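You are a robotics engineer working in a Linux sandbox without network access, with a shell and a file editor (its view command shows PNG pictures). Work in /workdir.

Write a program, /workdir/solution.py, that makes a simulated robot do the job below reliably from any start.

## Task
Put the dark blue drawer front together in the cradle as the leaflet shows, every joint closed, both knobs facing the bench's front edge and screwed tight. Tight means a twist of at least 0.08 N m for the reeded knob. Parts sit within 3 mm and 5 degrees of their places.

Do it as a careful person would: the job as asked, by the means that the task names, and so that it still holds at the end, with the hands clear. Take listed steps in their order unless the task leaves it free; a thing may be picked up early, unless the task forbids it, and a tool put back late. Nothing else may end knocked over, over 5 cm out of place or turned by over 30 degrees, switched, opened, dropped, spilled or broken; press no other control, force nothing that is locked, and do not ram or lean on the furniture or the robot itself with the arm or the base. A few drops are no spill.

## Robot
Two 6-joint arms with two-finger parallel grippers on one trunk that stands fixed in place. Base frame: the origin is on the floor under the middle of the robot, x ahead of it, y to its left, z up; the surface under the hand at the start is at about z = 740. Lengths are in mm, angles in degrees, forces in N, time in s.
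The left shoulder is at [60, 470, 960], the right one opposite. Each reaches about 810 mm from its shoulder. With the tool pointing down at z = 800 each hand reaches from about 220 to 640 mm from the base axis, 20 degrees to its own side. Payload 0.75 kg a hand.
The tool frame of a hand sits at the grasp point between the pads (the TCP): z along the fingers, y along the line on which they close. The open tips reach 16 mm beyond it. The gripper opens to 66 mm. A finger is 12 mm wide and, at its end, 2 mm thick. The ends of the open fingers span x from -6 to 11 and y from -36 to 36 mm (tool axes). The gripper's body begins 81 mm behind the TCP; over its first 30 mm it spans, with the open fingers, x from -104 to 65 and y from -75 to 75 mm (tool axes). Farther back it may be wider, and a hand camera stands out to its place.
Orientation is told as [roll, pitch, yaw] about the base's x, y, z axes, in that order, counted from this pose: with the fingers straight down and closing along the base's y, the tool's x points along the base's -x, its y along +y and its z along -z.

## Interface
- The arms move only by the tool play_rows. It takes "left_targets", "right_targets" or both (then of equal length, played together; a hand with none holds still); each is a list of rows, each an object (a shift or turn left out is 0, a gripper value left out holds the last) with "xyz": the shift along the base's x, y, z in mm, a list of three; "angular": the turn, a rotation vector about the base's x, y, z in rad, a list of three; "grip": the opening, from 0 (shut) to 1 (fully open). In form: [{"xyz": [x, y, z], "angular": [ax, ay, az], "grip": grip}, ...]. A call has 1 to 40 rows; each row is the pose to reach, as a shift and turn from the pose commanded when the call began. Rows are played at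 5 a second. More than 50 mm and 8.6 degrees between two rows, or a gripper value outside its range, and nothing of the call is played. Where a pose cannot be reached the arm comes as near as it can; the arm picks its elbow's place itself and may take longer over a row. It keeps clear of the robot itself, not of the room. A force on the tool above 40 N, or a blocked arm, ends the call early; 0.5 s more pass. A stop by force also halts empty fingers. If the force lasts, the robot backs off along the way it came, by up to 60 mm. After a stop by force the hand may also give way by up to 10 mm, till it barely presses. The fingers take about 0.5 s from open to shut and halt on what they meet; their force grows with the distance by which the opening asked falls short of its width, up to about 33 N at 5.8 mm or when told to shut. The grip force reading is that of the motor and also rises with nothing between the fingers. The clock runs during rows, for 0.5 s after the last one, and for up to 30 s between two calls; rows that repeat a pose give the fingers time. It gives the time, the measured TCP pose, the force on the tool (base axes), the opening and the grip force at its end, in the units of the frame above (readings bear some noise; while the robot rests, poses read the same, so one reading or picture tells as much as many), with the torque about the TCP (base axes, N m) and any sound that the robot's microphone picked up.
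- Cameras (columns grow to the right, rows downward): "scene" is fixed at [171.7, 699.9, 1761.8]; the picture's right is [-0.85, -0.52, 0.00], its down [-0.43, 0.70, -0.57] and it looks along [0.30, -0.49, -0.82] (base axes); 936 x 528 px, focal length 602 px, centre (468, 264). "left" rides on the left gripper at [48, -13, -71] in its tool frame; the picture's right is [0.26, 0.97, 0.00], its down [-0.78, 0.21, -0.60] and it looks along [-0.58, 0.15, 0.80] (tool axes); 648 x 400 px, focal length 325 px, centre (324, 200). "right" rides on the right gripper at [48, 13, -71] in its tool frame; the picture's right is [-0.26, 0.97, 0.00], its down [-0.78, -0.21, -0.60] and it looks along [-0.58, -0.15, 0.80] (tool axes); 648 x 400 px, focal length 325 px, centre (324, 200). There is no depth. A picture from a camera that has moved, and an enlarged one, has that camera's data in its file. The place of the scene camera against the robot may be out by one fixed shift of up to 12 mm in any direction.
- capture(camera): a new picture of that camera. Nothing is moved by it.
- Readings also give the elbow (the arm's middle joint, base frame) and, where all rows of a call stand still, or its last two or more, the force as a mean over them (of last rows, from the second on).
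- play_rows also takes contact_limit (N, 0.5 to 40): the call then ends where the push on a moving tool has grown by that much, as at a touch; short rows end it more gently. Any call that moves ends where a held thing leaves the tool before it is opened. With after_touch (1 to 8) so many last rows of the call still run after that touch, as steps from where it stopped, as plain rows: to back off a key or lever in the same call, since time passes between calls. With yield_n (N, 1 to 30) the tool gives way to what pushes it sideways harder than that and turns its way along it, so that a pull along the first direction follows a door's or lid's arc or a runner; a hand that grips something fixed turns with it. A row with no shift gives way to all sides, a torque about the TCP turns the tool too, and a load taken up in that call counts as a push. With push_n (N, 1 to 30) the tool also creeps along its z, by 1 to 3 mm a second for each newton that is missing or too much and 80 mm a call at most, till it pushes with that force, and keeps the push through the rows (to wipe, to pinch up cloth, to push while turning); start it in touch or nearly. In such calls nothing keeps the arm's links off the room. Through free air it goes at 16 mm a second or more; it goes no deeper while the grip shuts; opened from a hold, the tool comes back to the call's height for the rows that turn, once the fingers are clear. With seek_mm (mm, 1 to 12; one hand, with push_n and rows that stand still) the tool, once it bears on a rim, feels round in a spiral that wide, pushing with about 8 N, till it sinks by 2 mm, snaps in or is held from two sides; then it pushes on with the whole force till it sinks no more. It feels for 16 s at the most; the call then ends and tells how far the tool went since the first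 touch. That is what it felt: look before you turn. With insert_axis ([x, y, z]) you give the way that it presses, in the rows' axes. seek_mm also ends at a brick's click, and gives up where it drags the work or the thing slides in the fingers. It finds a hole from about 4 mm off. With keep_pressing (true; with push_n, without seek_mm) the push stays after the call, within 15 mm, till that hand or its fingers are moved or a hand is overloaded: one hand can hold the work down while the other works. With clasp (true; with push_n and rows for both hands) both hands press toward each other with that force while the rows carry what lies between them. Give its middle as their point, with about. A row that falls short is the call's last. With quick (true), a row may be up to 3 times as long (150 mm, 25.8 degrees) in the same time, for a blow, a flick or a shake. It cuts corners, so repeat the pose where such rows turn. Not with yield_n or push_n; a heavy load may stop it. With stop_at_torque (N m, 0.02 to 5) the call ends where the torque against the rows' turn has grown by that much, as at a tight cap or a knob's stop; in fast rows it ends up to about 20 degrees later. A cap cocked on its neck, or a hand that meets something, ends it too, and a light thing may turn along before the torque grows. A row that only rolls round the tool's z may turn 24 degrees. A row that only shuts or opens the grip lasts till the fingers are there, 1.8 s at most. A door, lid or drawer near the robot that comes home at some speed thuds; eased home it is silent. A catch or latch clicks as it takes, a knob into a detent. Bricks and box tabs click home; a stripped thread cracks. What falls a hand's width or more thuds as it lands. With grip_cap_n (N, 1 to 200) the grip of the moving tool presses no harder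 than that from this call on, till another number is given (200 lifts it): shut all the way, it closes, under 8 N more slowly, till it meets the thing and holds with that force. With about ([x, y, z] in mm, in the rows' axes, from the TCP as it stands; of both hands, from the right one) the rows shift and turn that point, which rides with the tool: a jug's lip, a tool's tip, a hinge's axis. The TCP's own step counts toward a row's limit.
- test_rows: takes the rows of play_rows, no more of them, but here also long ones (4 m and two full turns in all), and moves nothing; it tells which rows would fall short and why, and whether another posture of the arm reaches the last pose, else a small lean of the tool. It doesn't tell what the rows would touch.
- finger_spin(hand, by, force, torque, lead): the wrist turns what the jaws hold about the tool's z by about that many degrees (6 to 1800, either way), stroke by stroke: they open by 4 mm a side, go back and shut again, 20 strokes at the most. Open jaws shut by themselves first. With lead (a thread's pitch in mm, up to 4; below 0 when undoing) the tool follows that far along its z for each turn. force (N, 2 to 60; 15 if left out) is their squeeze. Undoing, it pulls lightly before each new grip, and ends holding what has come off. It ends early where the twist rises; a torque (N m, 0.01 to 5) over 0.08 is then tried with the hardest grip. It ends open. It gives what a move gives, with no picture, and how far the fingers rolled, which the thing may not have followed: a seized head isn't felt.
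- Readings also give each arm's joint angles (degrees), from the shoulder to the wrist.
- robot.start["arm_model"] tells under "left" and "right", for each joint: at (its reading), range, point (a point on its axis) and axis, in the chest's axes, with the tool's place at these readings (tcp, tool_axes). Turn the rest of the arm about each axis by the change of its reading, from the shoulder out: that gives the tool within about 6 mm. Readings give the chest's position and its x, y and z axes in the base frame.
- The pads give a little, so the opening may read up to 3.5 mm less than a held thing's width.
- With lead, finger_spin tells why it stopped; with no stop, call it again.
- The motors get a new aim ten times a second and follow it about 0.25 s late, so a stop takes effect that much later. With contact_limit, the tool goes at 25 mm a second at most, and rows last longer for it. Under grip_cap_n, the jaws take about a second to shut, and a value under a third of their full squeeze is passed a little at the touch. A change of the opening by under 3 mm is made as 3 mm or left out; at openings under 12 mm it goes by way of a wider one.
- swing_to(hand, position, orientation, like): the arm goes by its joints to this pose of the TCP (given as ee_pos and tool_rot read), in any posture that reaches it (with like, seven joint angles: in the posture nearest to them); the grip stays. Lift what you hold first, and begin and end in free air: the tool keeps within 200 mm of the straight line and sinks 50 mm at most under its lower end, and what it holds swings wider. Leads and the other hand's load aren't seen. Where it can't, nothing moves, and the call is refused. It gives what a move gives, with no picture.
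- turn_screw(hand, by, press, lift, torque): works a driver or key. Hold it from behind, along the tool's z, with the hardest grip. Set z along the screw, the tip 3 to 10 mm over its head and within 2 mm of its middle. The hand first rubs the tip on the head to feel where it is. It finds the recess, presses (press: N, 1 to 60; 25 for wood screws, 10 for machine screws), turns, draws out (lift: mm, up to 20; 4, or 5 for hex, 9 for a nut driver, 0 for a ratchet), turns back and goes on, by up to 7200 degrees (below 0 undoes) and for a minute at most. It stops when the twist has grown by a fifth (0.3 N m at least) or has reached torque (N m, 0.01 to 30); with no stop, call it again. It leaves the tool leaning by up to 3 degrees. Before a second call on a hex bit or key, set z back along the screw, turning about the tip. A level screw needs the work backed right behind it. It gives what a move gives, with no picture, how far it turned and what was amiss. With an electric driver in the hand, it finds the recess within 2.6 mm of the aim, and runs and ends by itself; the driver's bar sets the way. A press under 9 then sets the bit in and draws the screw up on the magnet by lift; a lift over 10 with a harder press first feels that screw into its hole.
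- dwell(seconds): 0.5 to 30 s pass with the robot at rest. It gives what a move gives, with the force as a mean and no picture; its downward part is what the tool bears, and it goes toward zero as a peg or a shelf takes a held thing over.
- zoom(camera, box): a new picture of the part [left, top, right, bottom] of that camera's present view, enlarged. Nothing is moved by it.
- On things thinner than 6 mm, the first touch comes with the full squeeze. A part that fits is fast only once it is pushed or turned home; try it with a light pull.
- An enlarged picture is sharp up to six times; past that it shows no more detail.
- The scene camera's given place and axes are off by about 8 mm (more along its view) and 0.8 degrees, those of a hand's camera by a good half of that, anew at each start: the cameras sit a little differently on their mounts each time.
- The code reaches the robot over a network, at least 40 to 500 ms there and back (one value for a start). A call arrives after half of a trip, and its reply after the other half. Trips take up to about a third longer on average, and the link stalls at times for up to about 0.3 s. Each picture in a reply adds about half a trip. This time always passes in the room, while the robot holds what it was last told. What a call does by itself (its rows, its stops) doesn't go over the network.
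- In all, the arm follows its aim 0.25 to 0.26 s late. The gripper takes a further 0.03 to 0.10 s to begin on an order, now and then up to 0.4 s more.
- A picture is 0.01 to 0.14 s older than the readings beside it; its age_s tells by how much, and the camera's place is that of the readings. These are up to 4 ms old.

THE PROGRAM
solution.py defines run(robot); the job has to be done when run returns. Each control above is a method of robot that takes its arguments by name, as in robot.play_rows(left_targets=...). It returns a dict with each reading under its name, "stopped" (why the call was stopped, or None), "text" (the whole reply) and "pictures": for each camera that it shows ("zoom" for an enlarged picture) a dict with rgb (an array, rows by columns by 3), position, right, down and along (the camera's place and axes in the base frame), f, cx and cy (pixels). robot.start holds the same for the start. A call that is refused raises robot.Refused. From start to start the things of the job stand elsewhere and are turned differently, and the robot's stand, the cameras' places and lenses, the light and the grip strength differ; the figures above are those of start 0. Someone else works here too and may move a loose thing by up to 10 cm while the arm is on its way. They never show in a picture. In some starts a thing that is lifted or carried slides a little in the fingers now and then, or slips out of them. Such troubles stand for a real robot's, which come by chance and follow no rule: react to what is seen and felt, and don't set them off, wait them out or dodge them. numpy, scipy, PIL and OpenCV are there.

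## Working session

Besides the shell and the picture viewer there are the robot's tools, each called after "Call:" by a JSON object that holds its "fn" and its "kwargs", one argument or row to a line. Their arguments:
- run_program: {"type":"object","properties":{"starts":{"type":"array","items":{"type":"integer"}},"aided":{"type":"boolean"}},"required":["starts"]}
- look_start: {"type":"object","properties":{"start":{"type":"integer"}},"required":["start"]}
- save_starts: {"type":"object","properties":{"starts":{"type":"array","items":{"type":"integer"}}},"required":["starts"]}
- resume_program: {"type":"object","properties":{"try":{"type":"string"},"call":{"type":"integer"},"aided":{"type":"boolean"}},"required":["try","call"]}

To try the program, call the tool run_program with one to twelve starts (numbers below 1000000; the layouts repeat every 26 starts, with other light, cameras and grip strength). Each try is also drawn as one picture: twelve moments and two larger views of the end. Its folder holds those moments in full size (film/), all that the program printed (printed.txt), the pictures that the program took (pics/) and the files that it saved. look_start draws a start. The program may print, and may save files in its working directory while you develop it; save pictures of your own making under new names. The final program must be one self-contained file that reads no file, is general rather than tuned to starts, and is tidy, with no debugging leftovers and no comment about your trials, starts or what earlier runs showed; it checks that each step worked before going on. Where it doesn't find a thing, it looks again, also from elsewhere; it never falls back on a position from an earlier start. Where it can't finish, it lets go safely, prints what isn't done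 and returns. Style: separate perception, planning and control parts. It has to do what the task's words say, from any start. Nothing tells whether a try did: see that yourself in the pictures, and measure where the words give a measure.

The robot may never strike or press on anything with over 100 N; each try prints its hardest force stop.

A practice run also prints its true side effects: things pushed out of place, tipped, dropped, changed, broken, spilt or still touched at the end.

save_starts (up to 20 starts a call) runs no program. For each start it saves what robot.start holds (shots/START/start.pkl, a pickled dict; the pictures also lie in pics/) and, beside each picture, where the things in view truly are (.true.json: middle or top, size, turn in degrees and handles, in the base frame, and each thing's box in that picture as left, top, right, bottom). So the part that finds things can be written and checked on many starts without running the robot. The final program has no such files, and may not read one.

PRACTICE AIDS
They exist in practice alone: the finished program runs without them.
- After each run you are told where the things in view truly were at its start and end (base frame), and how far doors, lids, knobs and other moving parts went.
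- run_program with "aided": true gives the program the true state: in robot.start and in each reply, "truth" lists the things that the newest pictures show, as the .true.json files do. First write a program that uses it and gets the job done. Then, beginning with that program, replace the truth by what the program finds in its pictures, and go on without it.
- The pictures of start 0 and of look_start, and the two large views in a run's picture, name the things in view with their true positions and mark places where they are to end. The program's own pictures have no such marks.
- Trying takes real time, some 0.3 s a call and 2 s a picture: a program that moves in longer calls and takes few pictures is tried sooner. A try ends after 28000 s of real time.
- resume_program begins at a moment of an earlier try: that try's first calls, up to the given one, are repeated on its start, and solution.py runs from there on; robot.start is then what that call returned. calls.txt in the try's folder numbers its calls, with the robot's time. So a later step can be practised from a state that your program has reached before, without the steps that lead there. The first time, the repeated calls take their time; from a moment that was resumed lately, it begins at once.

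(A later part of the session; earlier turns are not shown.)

```bash
cd /workdir; cat dev/e_search.py dev/f_scene.py
```

```text
# ======================================================================================
# Perception: finding things anywhere on the bench
# ======================================================================================


def silhouette(picture, camera, placed):
    """A mask of the pixels that some (pose, shape) pairs cover."""
    mask = np.zeros(picture.size[::-1], np.uint8)
    for T, shape in placed:
        for solid in shape.solids:
            points = apply(inverse(camera) @ T, solid.points)
            a, b = points[solid.edges[:, 0]], points[solid.edges[:, 1]]
            cut = (a[:, 2] < 20) != (b[:, 2] < 20)
            share = (20 - a[cut, 2:]) / (b[cut, 2:] - a[cut, 2:])
            points = np.vstack([points[points[:, 2] >= 20], a[cut] + share * (b[cut] - a[cut])])
            if len(points) > 2:
                pixels = np.clip(picture.pixels(np.eye(4), points)[0], -30000, 30000).astype(np.int32)
                cv2.fillConvexPoly(mask, cv2.convexHull(pixels), 1)
    return mask


class BenchMap:
    """Some pictures laid over the bench: at a chosen height, where it shows paint, wood, brass or paper."""

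    CELL = 3.0
    XS, YS = np.arange(BENCH_FRONT - 30, 830, CELL), np.arange(-780, 820, CELL)

    def __init__(self, sights):
        """Each sight is a picture, its camera's pose and the mask of what hides the bench in it."""
        self.layers, self.maps = [], {}
        grid = self._grid(BENCH_Z)[15::6, ::6]
        for picture, camera, hidden in sights:
            free = 1 - cv2.dilate(hidden, np.ones((7, 7), np.uint8))
            pixels, depth = picture.pixels(camera, grid)
            pixels = pixels[picture.shows(pixels) & (depth > 0)].astype(int)
            pixels = pixels[free[pixels[:, 1], pixels[:, 0]] > 0]
            if len(pixels) > 5:
                colours = self._colours(picture.channels, picture.channels[pixels[:, 1], pixels[:, 0]])
                self.layers.append((picture, camera, colours * free[..., None]))

    @staticmethod
    def _colours(channels, samples):
        bench = np.median(samples[samples[:, 0] >= np.median(samples[:, 0])], axis=0)
        light = channels[..., 0] / bench[0]
        warmth = channels[..., 1] / (channels[..., 0] + 0.02) - bench[1] / (bench[0] + 0.02)
        green = channels[..., 2] / (channels[..., 0] + 0.02) - bench[2] / (bench[0] + 0.02)
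        paint = np.clip((-warmth - 0.1) / 0.1, 0, 1) * (light < 0.8) * (green < 0.15)
        wood = np.clip((warmth - 0.12) / 0.1, 0, 1) * (light > 0.35)
        brass = np.clip((warmth - 0.55) / 0.2, 0, 1) * (light > 0.1)
        paper = np.clip((-warmth - 0.05) / 0.03, 0, 1)
        return np.dstack([paint, wood * (1 - brass), brass, paper, np.ones_like(light)]).astype(np.float32)

    def _grid(self, height):
        return np.stack([*np.meshgrid(self.XS, self.YS, indexing="ij"), np.full((len(self.XS), len(self.YS)), height)], -1)

    def at(self, height):
        """Maps of the four colours from -1 (not there) through 0 (unseen) to 1."""
        if height not in self.maps:
            grid, total = self._grid(height), 0
            for picture, camera, colours in self.layers:
                pixels, depth = picture.pixels(camera, grid)
                steepness = (camera[2, 3] - height) / np.linalg.norm(grid - camera[:3, 3], axis=-1)
                weight = (depth > 0) * np.maximum(steepness, 0) ** 4 * np.minimum(picture.f / np.abs(depth), 1)
                total = total + weight[..., None] * cv2.remap(colours, pixels.astype(np.float32), None, cv2.INTER_LINEAR)
            total = total + np.zeros((*grid.shape[:2], 5))
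            self.maps[height] = ((2 * total[..., :4] - total[..., 4:]) / (total[..., 4:] + 0.003)).astype(np.float32)
        return self.maps[height]

    def bare(self):
        """Where the bench was seen with nothing on it or near."""
        return cv2.erode((self.at(BENCH_Z + 10)[..., :3].max(-1) < -0.3).astype(np.uint8), np.ones((5, 5), np.uint8))

    def leaflet(self, middle):
        """The points of the bench that the leaflet covers or hides."""
        grid = self._grid(BENCH_Z)
        paper = (self.at(BENCH_Z)[..., 3] > 0.2) & (np.abs(grid[..., 1] - middle) < 720) & (grid[..., 0] > 400)
        paper = cv2.morphologyEx(paper.astype(np.uint8), cv2.MORPH_OPEN, np.ones((7, 7), np.uint8))
        return grid[paper > 0]

    def match(self, pattern, count):
        """The best few (score, pose) pairs of a pattern."""
        values = self.at(pattern.height)[..., pattern.colour]
        rows, columns = np.nonzero(cv2.erode(values, np.ones((3, 3))) > 0.3)
        if not len(rows):
            return []
        border = pattern.reach // 2
        top, left = max(rows.min() - border, 0), max(columns.min() - border, 0)
        values = values[top:rows.max() + border + 1, left:columns.max() + border + 1]
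        scores = np.array([cv2.filter2D(values, -1, kernel, borderType=cv2.BORDER_CONSTANT)
                           for kernel in pattern.kernels])
        best, turn, found = scores.max(0), scores.argmax(0), []
        for _ in range(count):
            i, j = np.unravel_index(best.argmax(), best.shape)
            place = pose(rot_z(pattern.turns[turn[i, j]]), (self.XS[top + i], self.YS[left + j], BENCH_Z))
            found.append((best[i, j], place @ pattern.rest))
            cv2.circle(best, (int(j), int(i)), int(pattern.apart / self.CELL), -1.0, -1)
        return found


class Pattern:
    """What a thing shows from above when it rests in some way: patches of its colour, and a rim without."""

    def __init__(self, kind, attitude, lift, height, colour, patches, turns, apart, least=0.4):
        self.kind, self.colour, self.apart, self.least = kind, colour, apart, least
        self.rest, self.height, self.turns = pose(attitude, lift * EZ), BENCH_Z + height, np.array(turns) * DEG
        self.reach = int(max(np.hypot(abs(x) + a / 2 + 12, abs(y) + b / 2 + 12) for x, y, a, b in patches) / BenchMap.CELL)
        ticks = np.arange(-self.reach, self.reach + 1) * BenchMap.CELL
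        xs, ys = np.meshgrid(ticks, ticks, indexing="ij")
        self.kernels = [self._kernel(xs * np.cos(t) + ys * np.sin(t), ys * np.cos(t) - xs * np.sin(t), patches)
                        for t in self.turns]

    @staticmethod
    def _kernel(xs, ys, patches):
        def area(x, y, a, b):
            cover = (np.clip((a / 2 - np.abs(xs - x)) / BenchMap.CELL + 0.5, 0, 1)
                     * np.clip((b / 2 - np.abs(ys - y)) / BenchMap.CELL + 0.5, 0, 1))
            return cover / cover.sum()

        kernel = 0
        for x, y, a, b in patches:
            rim = sum(area(x + s * (a / 2 + 6), y, 8, b) + area(x, y + s * (b / 2 + 6), a, 8) for s in (-1, 1))
            kernel = kernel + (area(x, y, a - 2, b - 2) / 2 - rim / 8) / len(patches)
        return kernel.astype(np.float32)


FACE_UP = rot_y(np.pi / 2)
PATTERNS = {
    "cradle": [Pattern(CRADLE, np.eye(3), 0, 34, 1,
                       [(0, s * 190, 60, 20) for s in (-1, 1)]
                       + [(t * 20.5, s * 125, 20, 70) for s in (-1, 1) for t in (-1, 1)], range(-40, 41, 2), 100, 0.15)],
    "rail": [Pattern(RAIL, np.eye(3), 22.5, 45, 0, [(0, 0, 20, 360)], range(-90, 90, 2), 25),
             Pattern(RAIL, FACE_UP, 10, 20, 0, [(0, 0, 45, 360)], range(-90, 90, 2), 40)],
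    "panel": [Pattern(PANEL, FACE_UP, 10, 14, 0, [(0, 0, 118, 130)], range(-90, 90, 4), 80)],
    "upright": [Pattern(MUNTIN, FACE_UP, 10, 20, 0, [(0, 0, 100, 45)], range(-90, 90, 5), 40),
                Pattern(MUNTIN, rot_x(np.pi / 2), 22.5, 45, 0, [(0, 0, 20, 100)], range(-90, 90, 5), 25)],
    "knob": [Pattern(KNOB, FACE_UP, 0, 20, 2, [(0, 0, 26, 26)], (0, 45), 25)],
}


# ======================================================================================
# Perception: the scene as it is known
# ======================================================================================


class Thing:
    """A thing of the job. It lies loose, is held by a hand, or is placed in the cradle."""

    def __init__(self, name, family, kind):
        self.name, self.family, self.kind, self.frame = name, family, kind, Frame(name)
        self.holder, self.grasp, self.attitude, self.placed = None, None, None, False
        self.grooves, self.identified = {}, family not in ("rail", "upright")


class Scene:
    """The things, the arms' true postures and the cameras' true places."""

    NUMBERS = {"rail": 2, "panel": 2, "upright": 3, "cradle": 1, "knob": 2}
    SCENE_CAMERA = spread(0.8, (10, 10, 16))

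    def __init__(self, start):
        self.belief, self.things = Belief(), []
        self.names, self.balances = itertools.count(), {}
        self.tools, self.opening, self.q = {}, {}, {}
        for hand in SIDE:
            self.belief.put(hand, np.zeros(13), ToolFrame.ERRORS)
            self.belief.put(hand + " play", np.zeros(6), ToolFrame.PLAY)
            self.belief.put(hand + " camera", nominal_mount(hand), spread(0.4, (2.8, 2.8, 4.5)))
            self.tools[hand] = ToolFrame(hand, hand + " play", joint_angles(hand, tool_reading(start, hand)), 0)
        self.belief.put("scene camera", camera_reading(start["pictures"]["scene"]), self.SCENE_CAMERA)

    def read(self, q, opening):
        """Takes in the arms' readings."""
        self.opening = dict(opening)
        for hand, tool in self.tools.items():
            travel = np.abs(q[hand] - tool.q)
            if travel.max() > 0.2 * DEG:
                self.belief.fade(tool.play, np.exp(-travel / (8 * DEG) - travel.max()), ToolFrame.PLAY)
                self.belief.loosen(hand, 0.02 * np.sqrt(min(travel.max(), 1)) * ToolFrame.ERRORS)
            tool.q, tool.torques = q[hand], Posture(hand, q[hand]).weight_torques(*self.load(hand))

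    @property
    def cradle(self):
        return next((thing for thing in self.things if thing.kind is CRADLE), None)

    def held(self, hand):
        return next((thing for thing in self.things if thing.holder == hand), None)

    def load(self, hand):
        thing = self.held(hand)
        return (thing.kind.mass, self.belief.values[thing.name][:3, 3]) if thing else (0.0, np.zeros(3))

    def pose(self, thing):
        return self.belief.pose(thing.frame)

    def tool(self, hand):
        return self.belief.pose(self.tools[hand])

    def camera(self, name):
        return Frame(name + " camera", self.tools.get(name))

    def readings_for(self, hand, tool):
        """The joint readings at which the tool truly has this pose; None if it is out of reach."""
        q = joint_angles(hand, shifted(tool, -self.belief.values[hand][10:]))
        if q is None:
            return None
        return q - self.tools[hand].slack(self.belief.values, Posture(hand, q).weight_torques(*self.load(hand)))

    def loose(self, family=None):
        return [t for t in self.things if not (t.placed or t.holder) and family in (None, t.family)]

    def missing(self):
        return [family for family, number in self.NUMBERS.items()
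                if sum(thing.family == family for thing in self.things) < number]

    def add(self, family, kind, T, sigma):
        thing = Thing(f"{family} {next(self.names)}", family, kind)
        self.belief.put(thing.name, T, sigma)
        self.things.append(thing)
        return thing

    def remove(self, thing):
        """Forgets a thing, and whatever sits on it."""
        for child in [t for t in self.things if t.frame.parent is thing.frame]:
            self.remove(child)
        self.things.remove(thing)
        self.belief.drop(thing.name)

    def turn(self, thing, by):
        """Gives a held thing other axes, in which it looks the same."""
        self.belief.turn(thing.name, by)
        thing.grasp, thing.attitude = thing.grasp.turned(inverse(by)), thing.attitude @ by[:3, :3]

    def attach(self, thing, parent, T, sigma):
        thing.frame.parent = parent
        self.belief.put(thing.name, T, sigma)

    def hold(self, hand, thing, grasp):
        """Notes that a hand has shut on a thing, which squares it and centres it between the pads."""
        T = self.belief.relative(thing.frame, self.tools[hand])[0]
        closing, spot = T[:3, :3] @ grasp.tool[:3, 1], apply(T, grasp.tool[:3, 3])
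        if thing.kind is KNOB or grasp.swivels:
            closing, spot = unit(EY - T[1, 0] * T[:3, 0]), apply(T, grasp.tool[0, 3] * EX)
        square = rotation(cross(closing, EY))
        T = pose(square @ T[:3, :3], square @ (T[:3, 3] - spot) + spot * (1, 0, 1))
        if not thing.holder:
            thing.attitude = self.pose(thing)[:3, :3]
        thing.holder, thing.grasp, thing.placed = hand, grasp, False
        self.attach(thing, self.tools[hand], T, spread((1.2, 1.5, 1.2), (1.5, 0.8, 1.5), T[:3, :3].T))

    def let_go(self, thing):
        """Notes that a thing now rests on the bench."""
        thing.holder = thing.grasp = None
        self.attach(thing, None, self.pose(thing), spread(1, 1.2))

    def seat(self, thing, base, offset):
        """Notes that a thing now sits in its joint on another, though perhaps not quite home."""
        thing.holder, thing.grasp, thing.placed = None, None, True
        self.attach(thing, base.frame, offset, spread(0.6, (0.5, 0.7, 2.5)))

    def sway(self):
        """Notes that the front may have leant over a little in its cradle."""
        for thing in self.things:
            if thing.placed and thing.frame.parent is self.cradle.frame:
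                self.belief.loosen(thing.name, 1.5 * DEG * np.c_[[0, 1, 0, 8, 0, 0]])

    # Views

    def robot_bodies(self, tools):
        bodies = []
        for hand, tool in tools.items():
            posture = Posture(hand, tool.q)
            bodies += [(Fixed(pose(None, side * self.opening[hand] / 2 * EY), tool), shape)
                       for side, shape in FINGERS.items()]
            bodies += [(tool, HAND_BODY), (Fixed(posture.fore_frame), FOREARM_BODY),
                       (Fixed(posture.upper_frame), UPPER_ARM_BODY)]
        return bodies + [(None, ROBOT_BASE), (None, BENCH_TOP)]

    def view(self, camera, raw, zoomed=False, lasting=False):
        """A view of a new picture. A lasting one stays valid when the arms have moved on."""
        picture = Picture(raw, self.balances.get(camera) if zoomed else None)
        self.balances[camera] = picture.balance
        tools = self.tools
        if lasting:
            tools = {hand: ToolFrame(hand, tool.play, tool.q, tool.torques) for hand, tool in tools.items()}
            if camera in tools:
                tools[camera].play = f"past play {next(self.names)}"
                self.belief.put(tools[camera].play, np.zeros(6), ToolFrame.PLAY)
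        return View(picture, Frame(camera + " camera", tools.get(camera)), self.robot_bodies(tools))

    def forget_views(self):
        for name in [name for name in self.belief.values if name.startswith("past play")]:
            self.belief.drop(name)

    def bodies(self):
        return [(thing.frame, thing.kind.shape) for thing in self.things]

    def fit(self, views, things, sweep=True):
        bodies = self.bodies()
        return Fit(self.belief, [view.with_bodies(bodies) for view in views], [t.frame for t in things]).run(sweep)

    def place_camera(self, hand, view):
        """Finds where a hand's camera truly sits, from the fingers that it sees."""
        fingers = [frame for frame, shape in view.bodies
                   if shape in FINGERS.values() and frame.parent is view.camera.parent]
        name = hand + " camera"
        for scale in (1.0, 0.3):
            self.belief.put(name, self.belief.values[name], scale * spread(0.4, (2.8, 2.8, 4.5)))
            fit = Fit(self.belief, [view], fingers, 12).run()
            fit.accept()
        self.belief.loosen(name, spread(0.1, 0.3))
        return min(fit.support(finger)[0] for finger in fingers) > 0.5

    def track(self, views, watched):
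        """Takes in some views; returns those of the watched things that they don't show where they should be."""
        rest = [thing for thing in self.things if thing not in watched]
        fit = self.fit(views, rest)
        found, expected = sum(fit.counts.values(), np.zeros(2))
        if found >= 0.5 * expected:
            fit.accept()
            for thing in self.loose():
                if thing in rest and fit.support(thing.frame)[0] < 0.25 and 20 < fit.support(thing.frame)[1] < found:
                    self.remove(thing)
        return [thing for thing in watched if not self._follow(views, thing)]

    def _follow(self, views, thing):
        """Finds a thing again that may have slid a little, or else by more."""
        best = (0.55, False, self.belief.state())
        before = best[2]
        for turn, shift, handicap in ((0.4, 0.4, 0), (5, 5, 0.12)):
            self.belief.restore(before)
            if thing.holder:
                sigma = spread((0.3 * turn, turn, 0.3 * turn), (shift, 0.2 * shift, shift),
                               self.belief.values[thing.name][:3, :3].T)
                sigma = np.c_[sigma, 2 * turn * DEG * thing.grasp.swivels * np.eye(6)[0]]
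            else:
                sigma = spread((0.4 * turn, 0.4 * turn, turn), shift, self.pose(thing)[:3, :3].T)
            self.belief.loosen(thing.name, sigma)
            fit = self.fit(views, [thing])
            share, count = fit.support(thing.frame)
            if count <= 8:
                share = 0.86 * bool(thing.holder or thing.placed)
            if share - handicap > best[0]:
                fit.accept()
                best = (share - handicap, True, self.belief.state())
            if best[0] > 0.85:
                break
        self.belief.restore(best[2])
        return best[1]

    # Telling parts apart

    @staticmethod
    def narrow_face(thing, side):
        """A narrow long face of a rail or upright: its normal and a grid of points across and along it."""
        normal, along = (side * EZ, 130 * EY) if thing.family == "rail" else (side * EY, 40 * EZ)
        return normal, 22.5 * normal + np.arange(-8, 9)[:, None, None] * EX + np.linspace(-1, 1, 15)[:, None] * along

    def read_grooves(self, view, thing):
        """Notes for each narrow face that the view shows well whether it has the dark stripe of a groove."""
        T, camera = self.pose(thing), self.belief.pose(view.camera)
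        placed = [(self.belief.pose(frame), shape) for frame, shape in self.bodies() + view.bodies]
        for side in (-1, 1):
            normal, points = self.narrow_face(thing, side)
            pixels, depth = view.picture.pixels(camera, apply(T, points))
            lips = pixels[[0, -1]].reshape(-1, 2)
            met = first_hits(camera[:3, 3], view.picture.rays(camera, lips), placed)[0]
            shown = ((np.abs(met - depth[[0, -1]].ravel()) < 2) & view.picture.shows(lips, 2)).reshape(2, -1).all(0)
            sight = apply(inverse(T), camera[:3, 3]) - points[8]
            shown &= (np.abs(sight[:, 0]) < 1.6 * sight @ normal) & (np.linalg.norm(pixels[0] - pixels[-1], axis=1) > 11)
            if shown.sum() >= 4:
                profile = view.picture.read(pixels[:, shown])[..., 0].mean(1)
                dip = min(profile[k] / min(profile[1:k].max(), profile[k + 1:-1].max()) for k in range(4, 13))
                thing.grooves.setdefault(side, []).append(dip)

    def grooved(self, thing, side):
        """Whether a narrow face has a groove; None if that isn't known."""
        dip = np.median(thing.grooves.get(side, [0.6]))
        return None if 0.5 < dip < 0.7 else bool(dip < 0.6)

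    def identify(self):
        """Settles each rail's and upright's kind and which way round it lies; returns the faces still to be seen."""
        unseen = []
        for thing in self.loose("rail") + self.loose("upright"):
            faces = {side: self.grooved(thing, side) for side in (-1, 1)}
            kinds = [t.kind for t in self.things if t.family == "upright" and t is not thing and t.identified]
            one_groove = thing.family == "rail" or MUNTIN in kinds or False in faces.values()
            if thing.identified:
                continue
            if thing.family == "upright" and (all(faces.values()) or kinds.count(STILE) == 2):
                thing.kind, thing.identified = MUNTIN, True
            elif one_groove and faces[-1] != faces[1]:
                thing.kind, thing.identified = RAIL if thing.family == "rail" else STILE, True
                if faces[-1] or faces[1] is False:
                    self.belief.turn(thing.name, HALF_TURN_X)
            else:
                unseen += [(thing, side) for side in (-1, 1) if faces[side] is None or faces[-1] is faces[1] is False]
                continue
            return self.identify()
        return unseen

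    # Finding things

    def bench_map(self, views):
        sights = []
        for view in views:
            camera = self.belief.pose(view.camera)
            placed = [(self.belief.pose(frame), shape) for frame, shape in view.bodies + self.bodies()
                      if shape is not BENCH_TOP and shape is not CRADLE.shape]
            sights.append((view.picture, camera, silhouette(view.picture, camera, placed)))
        return BenchMap(sights)

    def relax(self, share):
        """Forgets a share of what is known of the cameras and of where things are."""
        for hand in SIDE:
            self.belief.loosen(hand, share * ToolFrame.ERRORS)
        self.belief.loosen("scene camera", share * self.SCENE_CAMERA)
        for thing in self.things:
            if thing.frame.parent is None:
                self.belief.loosen(thing.name, share * self._rest_doubt(thing.family, self.pose(thing), 5, 12))

    def align(self, view):
        """Corrects a camera's pose by the things known so far; False if it shows too little of them."""
        fit = self.fit([view], self.things)
        found, expected = sum(fit.counts.values(), np.zeros(2))
        if found < max(0.65 * expected, 25):
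            return False
        fit.accept()
        self.relax(0.1)
        return True

    def survey(self, views):
        """Finds what is missing, taking in each view as soon as known things tie it to the others."""
        tied, rest = [], list(views)
        while rest:
            fresh = [view for view in rest if self.align(view)] if self.things else rest[:1]
            if not fresh:
                break
            tied, rest = tied + fresh, [view for view in rest if view not in fresh]
            self._refit(tied)
            self.discover(tied if self.things else fresh)
        self._refit(tied)
        self.discover(tied)
        self._review(tied)
        return tied

    def _review(self, views):
        """Forgets each placed part that the views don't bear out, provided that it turns up elsewhere."""
        placed = [thing for thing in self.things if thing.placed and thing.kind is not CRADLE]
        fit = placed and self.fit(views, placed, False)
        for thing in placed:
            share, count = fit.support(thing.frame)
            if thing in self.things and share < 0.4 and count > 10:
                things, state = list(self.things), self.belief.state()
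                self.remove(thing)
                self.discover(views)
                if thing.family in self.missing():
                    self.things = things
                    self.belief.restore(state)

    def _refit(self, views):
        """Fits everything anew to some views, and forgets the loose things that they don't bear out."""
        if self.things:
            self.relax(0.5)
            fit = self.fit(views, self.things, False)
            fit.accept()
            for thing in self.loose():
                share, count = fit.support(thing.frame)
                if share < 0.7 and count > 8:
                    self.remove(thing)

    def discover(self, views):
        """Looks for all missing things in some views, the large ones first."""
        for family in self.missing():
            while family in self.missing():
                bench = self.bench_map(views)
                matches = sorted(((score, T, pattern.kind) for pattern in PATTERNS[family]
                                  for score, T in bench.match(pattern, 3) if score > pattern.least),
                                 key=lambda match: -match[0])
                best = (0.65, None)
                for _, T, kind in matches:
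                    for turn in (0, np.pi / 2) if kind is PANEL else (0,):
                        trial = self._try(views, family, kind, pose(rot_z(turn) @ T[:3, :3], T[:3, 3]))
                        best = max(best, trial, key=lambda b: b[0])
                    if best[0] > 0.9:
                        break
                if best[1] is None:
                    break
                self._adopt(views[0].camera, family, *best[1:])

    @staticmethod
    def _rest_doubt(family, T, turn, shift):
        tilt, up = {"panel": (5, 6), "cradle": (0.02, 0.05)}.get(family, (0.5, 0.5))
        return spread((tilt, tilt, turn), (shift, shift, up), T[:3, :3].T)

    def _try(self, views, family, kind, T):
        """How well a thing fits the views when it lies about like this: a score, its kind, pose and doubt."""
        before = self.belief.state()
        self.belief.cov *= 0.02
        thing = self.add(family, kind, T, self._rest_doubt(family, T, 2.5, 3.5))
        fit = self.fit(views, [thing]).run(False)
        fit.accept()
        share, count = fit.support(thing.frame)
        T, doubt = self.pose(thing), np.linalg.cholesky(self.belief.doubt(thing.frame))
        self.things.remove(thing)
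        self.belief.restore(before)
        return (kind is CRADLE or not self._occupied(kind, T)) * share * count / (count + 2), kind, T, doubt

    def _adopt(self, camera, family, kind, T, doubt):
        """Takes in a new thing, whose pose is known as that camera sees it."""
        thing = self.add(family, kind, T, self._rest_doubt(family, T, 15, 80))
        thing.placed = kind is CRADLE
        self.belief.observe(thing.frame, camera, inverse(self.belief.pose(camera)) @ T,
                            np.c_[2 * doubt, spread((3, 3, 0), (0, 0, 30), T[:3, :3].T)])
        self._lay_flat(thing)

    def _occupied(self, kind, T):
        points = apply(T, kind.blocks[0][0] + 0.5 * (kind.probes - kind.blocks[0][0]))
        return any(np.any(np.all(np.abs(apply(inverse(self.pose(thing)), points) - centre) < half, axis=1))
                   for thing in self.things if thing.kind is not CRADLE for centre, half in thing.kind.blocks[:1])

    def _lay_flat(self, thing):
        """Takes a part that lies nearly flat on the bench to lie exactly so."""
        T = self.pose(thing)
        up = np.round(T[2, :3])
        if T[2, :3] @ up > np.cos(1.5 * DEG) and np.abs(up).sum() == 1:
            flat = pose(rotation(cross(T[:3, :3] @ up, EZ)) @ T[:3, :3], T[:3, 3])
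            height = apply(flat, thing.kind.probes)[:, 2].min() - BENCH_Z
            if abs(height) < 2.5:
                self.belief.observe(thing.frame, None, shifted(flat, -height * EZ),
                                    spread((0.2, 0.2, 40), (50, 50, 0.3), T[:3, :3].T))
```

```bash
cd /workdir; cat dev/g_plan.py
```

```text
# ======================================================================================
# Planning: keeping clear of things
# ======================================================================================

USUAL_LOW = np.array([-160, -95, 30, -163, 18, -165]) * DEG
USUAL_HIGH = np.array([160, 62, 165, 163, 108, 165]) * DEG
AT_WORK, IN_TRANSIT = np.array([7.0, 0.4, -1.0, 0.0]), np.array([25.0, 18.0, 15.0, 55.0])
RANDOM = np.random.default_rng(0)


def strain(q):
    """A cost that grows from 0 to 1 for each joint that nears an end of its usual range."""
    return (np.clip(1 - np.minimum(q - USUAL_LOW, USUAL_HIGH - q) / (22 * DEG), 0, 1) ** 2).sum()


def block_distances(points, blocks):
    """The distance of each point from the nearest of some blocks (axes, centres and half sizes)."""
    axes, centres, halves = blocks
    beyond = np.abs((points - centres[:, None]) @ axes) - halves[:, None]
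    outside = np.maximum(beyond, 0)
    return (np.sqrt(np.einsum("bpk,bpk->bp", outside, outside)) + np.minimum(beyond.max(2), 0)).min(0)


def stacked(placed):
    """The blocks of some (pose, blocks) pairs as three arrays."""
    rows = [(T[:3, :3], apply(T, centre), half) for T, blocks in placed for centre, half in blocks]
    return [np.array(column) for column in zip(*rows)]


class Arm:
    """An arm at true joint angles q, with its opening and the kind of thing that it holds at `hold`."""

    LINKS = np.array([(1 - t, t, 0) for t in (0.4, 0.6, 0.8, 1)] + [(0, 1 - t, t) for t in (0.17, 0.33, 0.5, 0.67, 0.83)])
    LINK_RADIUS = 48.0

    def __init__(self, hand, q, shift, opening, kind=None, hold=None):
        self.hand, self.q, self.shift, self.opening, self.kind, self.hold = hand, q, shift, opening, kind, hold
        self.posture = Posture(hand, q)
        self.tool = shifted(self.posture.tool, shift)

    def at(self, q):
        return Arm(self.hand, q, self.shift, self.opening, self.kind, self.hold)

    def reaching(self, tool, slack=0.0):
        """The arm with its tool at this pose, or None if that is out of its usual range."""
        q = joint_angles(self.hand, shifted(tool, -self.shift))
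        if q is None or (q < USUAL_LOW - slack).any() or (q > USUAL_HIGH + slack).any():
            return None
        return self.at(q)

    def holding(self, opening, kind=None, hold=None):
        return Arm(self.hand, self.q, self.shift, opening, kind, hold)

    def balls(self):
        """Centres and radii that cover the links, the hand, the fingers and the load, and where these start."""
        joints = np.array([self.posture.shoulder, self.posture.elbow, self.posture.wrist]) + self.shift
        spheres = HAND_SPHERES[self.hand]
        local = [spheres[:, :3]] + [probes + side * self.opening / 2 * EY for side, probes in FINGER_PROBES.items()]
        centres = np.vstack([self.LINKS @ joints, apply(self.tool, np.vstack(local))])
        starts = [0, len(self.LINKS) + len(spheres), len(centres)]
        centres = np.vstack([centres, apply(self.tool @ self.hold, self.kind.probes) if self.kind else [1e4 * EZ]])
        radii = np.zeros(len(centres))
        radii[:starts[1]] = np.r_[np.full(len(self.LINKS), self.LINK_RADIUS), spheres[:, 3]]
        return centres, radii, starts

    def from_itself(self):
        """How far the hand's outer parts and the load are from the arm's own links."""
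        centres, radii, starts = self.balls
        links, outer = len(self.LINKS), np.r_[starts[1] - 4:starts[1], starts[2]:len(centres)]
        return (cdist(centres[outer], centres[:links - 1]).min(1) - radii[outer]).min() - self.LINK_RADIUS

    def from_arm(self, arm):
        """The distance of each of this arm's balls from another arm and its load."""
        centres, radii, starts = arm.balls
        distances = (cdist(self.balls[0], centres[:starts[2]]) - np.maximum(radii[:starts[2]], 4)).min(1)
        distances[:self.balls[2][1]] -= 6
        if arm.kind:
            distances = np.minimum(distances, block_distances(self.balls[0], stacked([(arm.tool @ arm.hold, arm.kind.blocks)])))
        return distances


class Workspace:
    """What the arms must keep clear of: the bench, the things, each other and whatever stands behind the things."""

    YS = np.arange(-1000.0, 1001, 20)
    FIXED = [PLATFORM, (np.array([BENCH_FRONT + 500, 0, BENCH_Z - 50]), np.array([500, 1500, 50]))]
    LEVERS = np.array([750, 750, 550, 330, 350, 200])

    def __init__(self, things, arms, back, middle):
        """things maps each thing that isn't held to its pose; back is the x of the free space's end for each y."""
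        self.things, self.arms, self.back, self.middle = things, arms, back, middle
        self.blocks = stacked([(np.eye(4), self.FIXED)] + [(T, thing.kind.blocks) for thing, T in things.items()])

    def with_thing(self, thing, T=None):
        """The same with a thing put elsewhere, or taken away."""
        things = {t: P for t, P in {**self.things, thing: T}.items() if P is not None}
        return Workspace(things, self.arms, self.back, self.middle)

    def with_arms(self, *arms):
        return Workspace(self.things, arms, self.back, self.middle)

    def clearance(self, arm):
        """The free distance round an arm's body, its fingers and its load, and how far over the bench the load is."""
        centres, radii, starts = arm.balls
        x, y, z = centres.T
        free = np.minimum(block_distances(centres, self.blocks), 760 - np.abs(y - self.middle))
        free = np.minimum(free, np.maximum(0.9 * (np.interp(y, self.YS, self.back) - x) + 0.45 * (z - BENCH_Z), z - 1030))
        for near in self.arms:
            if near.hand != arm.hand:
                free = np.minimum(free, arm.from_arm(near))
        clear = np.minimum.reduceat(free - radii, starts)
        clear[0] = min(clear[0], arm.from_itself() + 10)
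        return np.r_[clear, x[starts[2]:].mean() - BENCH_FRONT if arm.kind else np.inf]

    def along(self, arm, tools, need, slack=0.0):
        """The arm at each of some tool poses and its least clearance; None if one is out of reach or too tight."""
        arms = []
        for tool in tools:
            arms.append(arm.reaching(tool, slack))
            if arms[-1] is None or np.abs(arms[-1].q - arms[0].q).max() > 2:
                return None
        least = np.full(4, np.inf)
        for step in arms:
            least = np.minimum(least, self.clearance(step))
            if (least < need).any():
                return None
        return arms, least

    def stroke(self, arm):
        """The angles of the last joint between which the hand can roll freely, in the clockwise order."""
        ends, need = [], min(AT_WORK[0] + 3, self.clearance(arm)[0] - 2)
        for step in np.array([-1, 1]) * SIDE[arm.hand] * 6 * DEG:
            q = arm.q
            while abs(q[5] + step) < 168 * DEG and self.clearance(arm.at(q + step * np.eye(6)[5]))[0] > need:
                q = q + step * np.eye(6)[5]
            ends.append(q[5])
        return ends

    def _share_free(self, arm, start, end, need):
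        """The share of a straight move of the joints that is free."""
        length, done, safe = np.abs(end - start) @ self.LEVERS + 1e-6, 0.0, 0.0
        while True:
            spare = (self.clearance(arm.at(start + done * (end - start))) - need).min()
            if spare < 0:
                return safe
            if done == 1:
                return 1.0
            safe, done = done, min(1.0, done + max(1.5 * spare, 20) / length)

    def route(self, arm, goal):
        """Joint angles that lead the arm to the goal by free straight moves, or None."""
        need = np.minimum(IN_TRANSIT, np.minimum(self.clearance(arm), self.clearance(arm.at(goal))) - 2)
        if self._share_free(arm, arm.q, goal, need) == 1:
            return [goal]
        trees = [[[arm.q]], [[goal]]]
        for count in range(600):
            width = min(0.15 + count / 150, 1) * np.array([0.6, 0.6, 0.6, 1.2, 0.7, 1.5])
            target = arm.q + RANDOM.random() * (goal - arm.q) + width * (RANDOM.normal(size=6) - (0, 0.6, 0.3, 0, 0, 0))
            target, paths = np.clip(target, USUAL_LOW, USUAL_HIGH), {}
            for k in (count % 2, 1 - count % 2):
                path = min(trees[k], key=lambda nodes: np.abs(nodes[-1] - target) @ self.LEVERS)
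                share = self._share_free(arm, path[-1], target, need)
                if share < 1:
                    share *= 0.8
                target = path[-1] + share * (target - path[-1])
                paths[k] = path + [target]
                if share > 0.05:
                    trees[k].append(paths[k])
            if share == 1:
                return self._shortened(arm, paths[0] + paths[1][-2::-1], need)[1:]
        return None

    def _shortened(self, arm, path, need):
        for _ in range(4):
            k = 1
            while k < len(path) - 1:
                before, after = path[k - 1], path[k + 1]
                eased = (path[k] + (before + after) / 2) / 2
                if self._share_free(arm, before, after, need) == 1:
                    del path[k]
                    continue
                if self._share_free(arm, before, eased, need) == self._share_free(arm, eased, after, need) == 1:
                    path[k] = eased
                k += 1
        return path


# ======================================================================================
# Planning: grasps
# ======================================================================================


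class Grasp:
    """A way to hold a part: the tool's pose in the part's axes, the way in, the part's width there and a cost."""

    def __init__(self, tool, into, width, cost):
        self.tool, self.hold, self.into, self.width, self.cost = tool, inverse(tool), into, width, cost
        self.opening = min(width + 18, FULL_OPENING)

    @property
    def swivels(self):
        """Whether this is a hold on a panel's stud, round which the panel turns easily."""
        return self.width < 6

    def measured(self, hold):
        """The same grasp with the part where it truly sits in the hand."""
        return Grasp(inverse(hold), self.into, self.width, self.cost)

    def turned(self, turn):
        """The grasp that a turn of the part's axes makes of this one."""
        return Grasp(turn @ self.tool, turn[:3, :3] @ self.into, self.width, self.cost)

    def approach(self, T):
        """The tool's poses on a part at T, and on the way out from there; a level way out soon bends up."""
        way = -T[:3, :3] @ unit(self.into + self.tool[:3, 2])
        level = abs(way[2]) < 0.15 and self.width < 45
        return [shifted(T @ self.tool, by) for by in (0, 20 * way, 22 * way + 45 * EZ if level else 48 * way)]


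def pinches(centre, into, closing, room, width, leans, cost=0.0, off_axis=3.5):
    """Grasps on a spot, with fingertips that go `room` beyond it, leaning about the line on which they close."""
    grasps = []
    for flip, lean in itertools.product((-1, 1), {sign * lean * DEG for lean in leans for sign in (-1, 1)}):
        R = rotation(lean * closing) @ axes_from(into, flip * closing)
        beyond = min((room - 5 * abs(np.sin(lean))) / np.cos(lean), 14)
        grasps.append(Grasp(pose(R, centre - R @ (off_axis, 0, 16 - beyond)), into, width, cost + 0.8 * lean ** 2))
    return grasps


def rail_grasps():
    grasps = []
    for s, y in itertools.product((-1, 1), (0, -28, 28)):
        grasps += pinches(np.array([0, y, s * 9]), -s * EZ, EX, 13, 20, (0, 15, 30, 45), abs(y) / 50)
        grasps += pinches(y * EY, -s * EX, EZ, 7.5, 45, (0, 20, 35), abs(y) / 50)
    return grasps


def upright_grasps():
    grasps = []
    for s in (-1, 1):
        for z in (0, -18, 18):
            grasps += pinches(z * EZ, -s * EX, EY, 7.5, 45, (0, 15, 27, 40), abs(z) / 100)
        grasps += pinches(s * 30 * EZ, -s * EZ, EX, 12, 20, (0, 20, 40, 55, 70))
    return grasps


def panel_grasps():
    grasps = []
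    for turn in np.arange(0, 180, 22.5) * DEG:
        grasps += pinches(-11.4 * EX, EX, rot_x(turn) @ EY, 6.4, 5, (0, 15, 28, 40))
    for s in (-1, 1):
        grasps += pinches(s * 43 * EZ, -s * EZ, EX, 12, 8, (0, 20, 35, 50))
    return grasps


def knob_grasps():
    return [grasp for turn in np.arange(0, 180, 30) * DEG
            for grasp in pinches(-22 * EX, EX, rot_x(turn) @ EY, 9, KNOB_WIDTH, (0, 20, 35), off_axis=0)]


GRASPS = {"rail": rail_grasps(), "upright": upright_grasps(), "panel": panel_grasps(), "knob": knob_grasps()}


# ======================================================================================
# Planning: how a part gets to its place
# ======================================================================================


class Slot:
    """A place of the finished front: a pose on another slot's part, reached by going along `way`.

    Its entries are the distances from home at which the part goes into something, and a push
    takes it as far as `stop`.
    """

    def __init__(self, title, kind, base, offset, entries, way=-EZ, stop=0.0):
        self.title, self.kind, self.base, self.offset, self.way = title, kind, base, offset, way
        self.entries, self.depth, self.stop, self.across = entries, entries[0], stop, np.eye(3)[way == 0]
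        self.family, self.thing, self.fast = "upright" if kind in (STILE, MUNTIN) else kind.name, None, False
        self.staging = base and shifted(self.raised(self.depth + 12), (25 + 25 * way[0]) * EZ)

    def nominal(self, cradle):
        """The part's pose in the finished front, for a cradle at this pose."""
        return self.base.nominal(cradle) @ self.offset if self.base else cradle

    def leading_points(self):
        """The points of the part that enter first."""
        ahead = self.kind.probes @ (self.way @ self.offset[:3, :3])
        return self.kind.probes[ahead > ahead.max() - 1]

    def raised(self, lift):
        """The part's pose on its base when it is still so far from home."""
        return shifted(self.offset, -lift * self.way)


def assembly():
    """The leaflet's steps, each a list of slots; the first slot is the cradle itself."""
    height = (RAIL_HEIGHT + UPRIGHT_HEIGHT) / 2
    cradle = Slot("cradle", CRADLE, None, None, [0])
    rail = Slot("bottom rail", RAIL, cradle, pose(None, (PLATE + RAIL_HEIGHT / 2) * EZ), [22])
    stiles = [Slot(hand + " stile", STILE, rail, pose(rot_z(np.pi * (s < 0)), (0, -s * STILE_Y, height)), [TENON])
              for hand, s in SIDE.items()]
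    muntin = Slot("muntin", MUNTIN, rail, pose(None, height * EZ), [TENON])
    panels = [Slot(hand + " panel", PANEL, rail, pose(None, (0, -s * PANEL_Y, height)), [129, 109])
              for hand, s in SIDE.items()]
    top = Slot("top rail", RAIL, rail, shifted(HALF_TURN_X, 2 * height * EZ), [TENON])
    knobs = [Slot(hand + " knob", KNOB, panel, pose(None, -4 * EX), [STUD], EX, THREAD - 1)
             for hand, panel in zip(SIDE, panels)]
    return [[cradle], [rail], stiles, [muntin], panels, [top], knobs]


class Option:
    """A way to do something with one hand, and what it costs."""

    def __init__(self, cost, arm, grasp, **details):
        self.cost, self.arm, self.grasp = cost, arm, grasp
        self.__dict__.update(details)


def cheapest(options):
    return min((option for option in options if option), key=lambda option: option.cost, default=None)


def effort(arms, clear):
    """The cost of some postures and of their least clearance."""
    return max(strain(arm.q) for arm in arms) + 1.5 * np.exp(-(clear[0] - AT_WORK[0]) / 12)


class Planner:
    """Chooses hands, grasps and meeting places for one part that is to go into one slot."""

    def __init__(self, space, thing, slot=None, base=None):
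        self.space, self.arms = space.with_arms().with_thing(thing), {arm.hand: arm for arm in space.arms}
        self.thing, self.slot, self.base, self.grasps = thing, slot, base, GRASPS[thing.family]

    def pick(self, hand, grasp, T, slack=0.0):
        """Taking the part from where it rests at T."""
        arm, tools = self.arms[hand].holding(grasp.opening), grasp.approach(T)
        if not arm.reaching(tools[0], slack):
            return None
        going = self.space.with_thing(self.thing, T).along(arm, tools, AT_WORK, slack)
        lifting = going and self.space.along(arm.holding(grasp.width, self.thing.kind, grasp.hold),
                                             [shifted(tools[0], 45 * EZ)], AT_WORK, slack)
        return lifting and Option(grasp.cost + effort(going[0] + lifting[0], going[1]), going[0][-1], grasp, pose=T)

    def put(self, hand, grasp, slack=0.0):
        """The best way to bring the part home in this grasp; `turn` is the symmetry that it uses."""
        slot, options = self.slot, []
        if slot.kind is KNOB and grasp.tool[0, 2] < np.cos(14 * DEG):
            return None
        arm = self.arms[hand].holding(grasp.width, slot.kind, grasp.hold)
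        for turn in slot.kind.symmetries:
            tools = [self.base @ T @ turn @ grasp.tool
                     for T in (slot.offset, slot.raised(slot.depth / 2), slot.staging, slot.raised(slot.depth + 12))]
            if slot.kind is KNOB:
                tools += [tools[0] @ pose(rot_z(roll * DEG)) for roll in (45, 90)]
            going = self.space.along(arm, tools, AT_WORK - (0, 0, np.inf, 0), slack)
            home = self.base @ slot.offset @ turn
            leaving = going and self.space.with_thing(self.thing, home).along(
                arm.holding(grasp.opening), grasp.approach(home), AT_WORK, slack)
            if leaving:
                cost = effort(going[0] + leaving[0], np.minimum(going[1], leaving[1]))
                options.append(Option(cost, going[0][2], grasp, turn=turn))
        return cheapest(options)

    def puts(self):
        options = [self.put(hand, grasp) for hand in SIDE for grasp in self.grasps] if self.slot else []
        return {(option.arm.hand, option.grasp): option for option in options if option}

    def picks(self, T):
        options = [self.pick(hand, grasp, T) for hand in SIDE for grasp in self.grasps]
        return sorted(filter(None, options), key=lambda option: option.cost)

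    def direct(self, picks):
        """The best of some picks after which the same hand can put the part home."""
        return cheapest(Option(pick.cost + self.puts[key].cost, pick.arm, pick.grasp, pose=pick.pose)
                        for pick in picks if (key := (pick.arm.hand, pick.grasp)) in self.puts)

    def best_pick(self, T):
        """The pick that leads home best: directly, through the other hand, or else by way of the bench."""
        picks = self.picks(T)
        options = [self.direct(picks)]
        if not options[0] or options[0].cost > 2:
            for hand in SIDE:
                for pick in [pick for pick in picks if pick.arm.hand == hand][:8]:
                    meeting = self.handover(hand, pick.grasp, 150)
                    if meeting:
                        options.append(Option(1.5 + pick.cost + meeting.cost, pick.arm, pick.grasp, pose=T))
        return cheapest(options) or cheapest(Option(pick.cost + 6, pick.arm, pick.grasp, pose=T) for pick in picks)

    def handover(self, hand, grasp, tries=700):
        """Where the part, held in this grasp, can pass to the other hand in a grasp that leads home."""
        takers = [put for (taker, _), put in self.puts.items() if taker != hand and not put.grasp.swivels
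                  and self._compatible(hand, grasp, put.grasp)]
        takers = sorted(takers, key=lambda put: put.cost + put.grasp.cost)[:10]
        giver, taker, meetings = self.arms[hand].holding(grasp.width, self.thing.kind, grasp.hold), self.arms[other(hand)], []
        for _ in range(tries * bool(takers)):
            R = axes_from(RANDOM.normal((0.3, 0.7 * SIDE[hand], -0.5), 0.4), RANDOM.normal(size=3))
            T = pose(R @ grasp.hold[:3, :3], RANDOM.uniform((335, -110, 860), (470, 110, 1060)))
            first = giver.reaching(T @ grasp.tool)
            for put in takers if first else ():
                second = taker.reaching(T @ put.grasp.tool)
                if second:
                    cost = put.cost + put.grasp.cost + strain(first.q) + strain(second.q) + (T[2, 3] - 860) / 400
                    meetings.append(Option(cost, first, put.grasp, pose=T))
        for meeting in sorted(meetings, key=lambda option: option.cost)[:60]:
            T, taking = meeting.pose, meeting.grasp
            if (self.space.clearance(meeting.arm) < IN_TRANSIT + 5).any():
                continue
            coming = self.space.with_arms(meeting.arm).along(taker.holding(taking.opening), taking.approach(T), AT_WORK + (3, 4, 0, 0))
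            holder = coming and coming[0][0].holding(taking.width, self.thing.kind, taking.hold)
            if coming and self.space.with_arms(holder).along(giver.holding(grasp.opening), grasp.approach(T), AT_WORK):
                return meeting
        return None

    def _compatible(self, hand, grasp, taking):
        """Whether two hands can be on the part in these grasps at once."""
        def points(hand, grasp):
            tips = [probes + side * grasp.opening / 2 * EY for side, probes in FINGER_PROBES.items()]
            balls = np.vstack([HAND_SPHERES[hand] + (0, 0, 0, 7)] + [np.c_[tip, np.full(len(tip), 7)] for tip in tips])
            return apply(grasp.tool, balls[:, :3]), balls[:, 3]

        (a, ra), (b, rb) = points(hand, grasp), points(other(hand), taking)
        return (cdist(a, b) - ra[:, None] - rb).min() > 3

    def resting_place(self, hand, grasp, attitude, is_bare):
        """Where to lay the part down, about in this attitude, so that it is out of the way and easy to take."""
        kind, options = self.thing.kind, []
        up = np.eye(3)[np.abs(attitude[2]).argmax()] * np.sign(attitude[2, np.abs(attitude[2]).argmax()])
        flat = rotation(cross(attitude @ up, EZ) / np.sinc(np.arccos(min(attitude[2] @ up, 1)) / np.pi)) @ attitude
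        height = BENCH_Z - (kind.probes @ flat[2]).min()
        for _ in range(3000):
            place = RANDOM.uniform((BENCH_FRONT + 25, self.space.middle - 560, height), (640, self.space.middle + 560, height))
            T = pose(rot_z(RANDOM.uniform(-np.pi, np.pi)) @ flat, place)
            points = apply(T, kind.probes)
            others = [column[len(Workspace.FIXED):] for column in self.space.blocks]
            if not is_bare(points) or block_distances(points, others).min() < 22:
                continue
            down = self.pick(hand, grasp, T)
            if down:
                onward = self.direct(self.picks(T)) if self.slot else cheapest(self.picks(T))
                options.append(Option(down.cost + (onward.cost if onward else 5), down.arm, grasp, pose=T))
                if len(options) >= 70 or sum(option.cost < 1.6 + len(options) / 15 for option in options) >= 4:
                    break
        return cheapest(options)


def built(space, slots, cradle):
    """The workspace as it will be when some more slots are filled."""
    for slot in slots:
        if not slot.thing:
            space = space.with_thing(Thing(slot.title, slot.family, slot.kind), slot.nominal(cradle))
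    return space


def shut_in(space, thing, slots, cradle):
    """Whether a loose part lies where some slots are, or would be hard to take once they are filled."""
    T = space.things[thing]
    places = stacked([(shifted(slot.nominal(cradle), lift * EZ), slot.kind.blocks) for slot in slots for lift in (0, 30)])
    if block_distances(apply(T, thing.kind.probes), places).min() < 8:
        return True
    later = cheapest(Planner(built(space, slots, cradle), thing).picks(T))
    if later and later.cost < 1.5:
        return False
    now = cheapest(Planner(space, thing).picks(T))
    return bool(now) and (not later or later.cost > now.cost + 0.5)


def viewpoint(space, arm, mount, points, hidden, facing=None, across=None, nearest=130):
    """A posture from which the arm's camera sees some points.

    hidden(arm, eye) tells the share of them that is hidden. The camera stands within 50 degrees of the
    direction `facing`, and rather at a right angle to the direction `across`.
    """
    centre, options = points.mean(0), []
    aim = rot_x(-12 * DEG)
    for _ in range(2500):
        direction, distance = unit(RANDOM.normal(size=3)), nearest * RANDOM.uniform(1, 1.8) ** 2
        direction[2] = abs(direction[2])
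        if facing is not None:
            direction = unit(facing + 0.75 * direction)
        camera = pose(axes_from(-direction, RANDOM.normal(size=3)) @ aim, centre + distance * direction)
        there = arm.reaching(camera @ inverse(mount))
        if there:
            cost = distance / 200 + strain(there.q) + np.abs(there.q - arm.q) @ Workspace.LEVERS / 2500
            cost += direction[2] ** 2 + (0 if across is None else 1.5 * (direction @ across) ** 2)
            options.append(Option(cost, there, None, eye=camera[:3, 3]))
    best = None
    for option in sorted(options, key=lambda option: option.cost):
        if best and option.cost > best.cost:
            break
        if (space.clearance(option.arm) > IN_TRANSIT + 3).all():
            option.cost += 4 * hidden(option.arm, option.eye)
            best = cheapest([best, option])
    return best and best.arm


def free_depth(things, leaflet):
    """For each y of Workspace.YS: up to which x the bench is free, judged by the leaflet and by what lies before it."""
    def aside(points, margin):
        return np.maximum(np.abs(Workspace.YS[:, None] - points[:, 1]) - margin, 0)

    points = np.vstack([apply(T, thing.kind.probes) for thing, T in things.items()])
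    used = np.maximum((points[:, 0] + 15 - 0.5 * aside(points, 60)).max(1), np.median(points[:, 0]) + 60)
    if len(leaflet) < 200:
        return used
    return np.clip((leaflet[:, 0] - 15 + 0.8 * aside(leaflet, 40)).min(1), used, 800)
```

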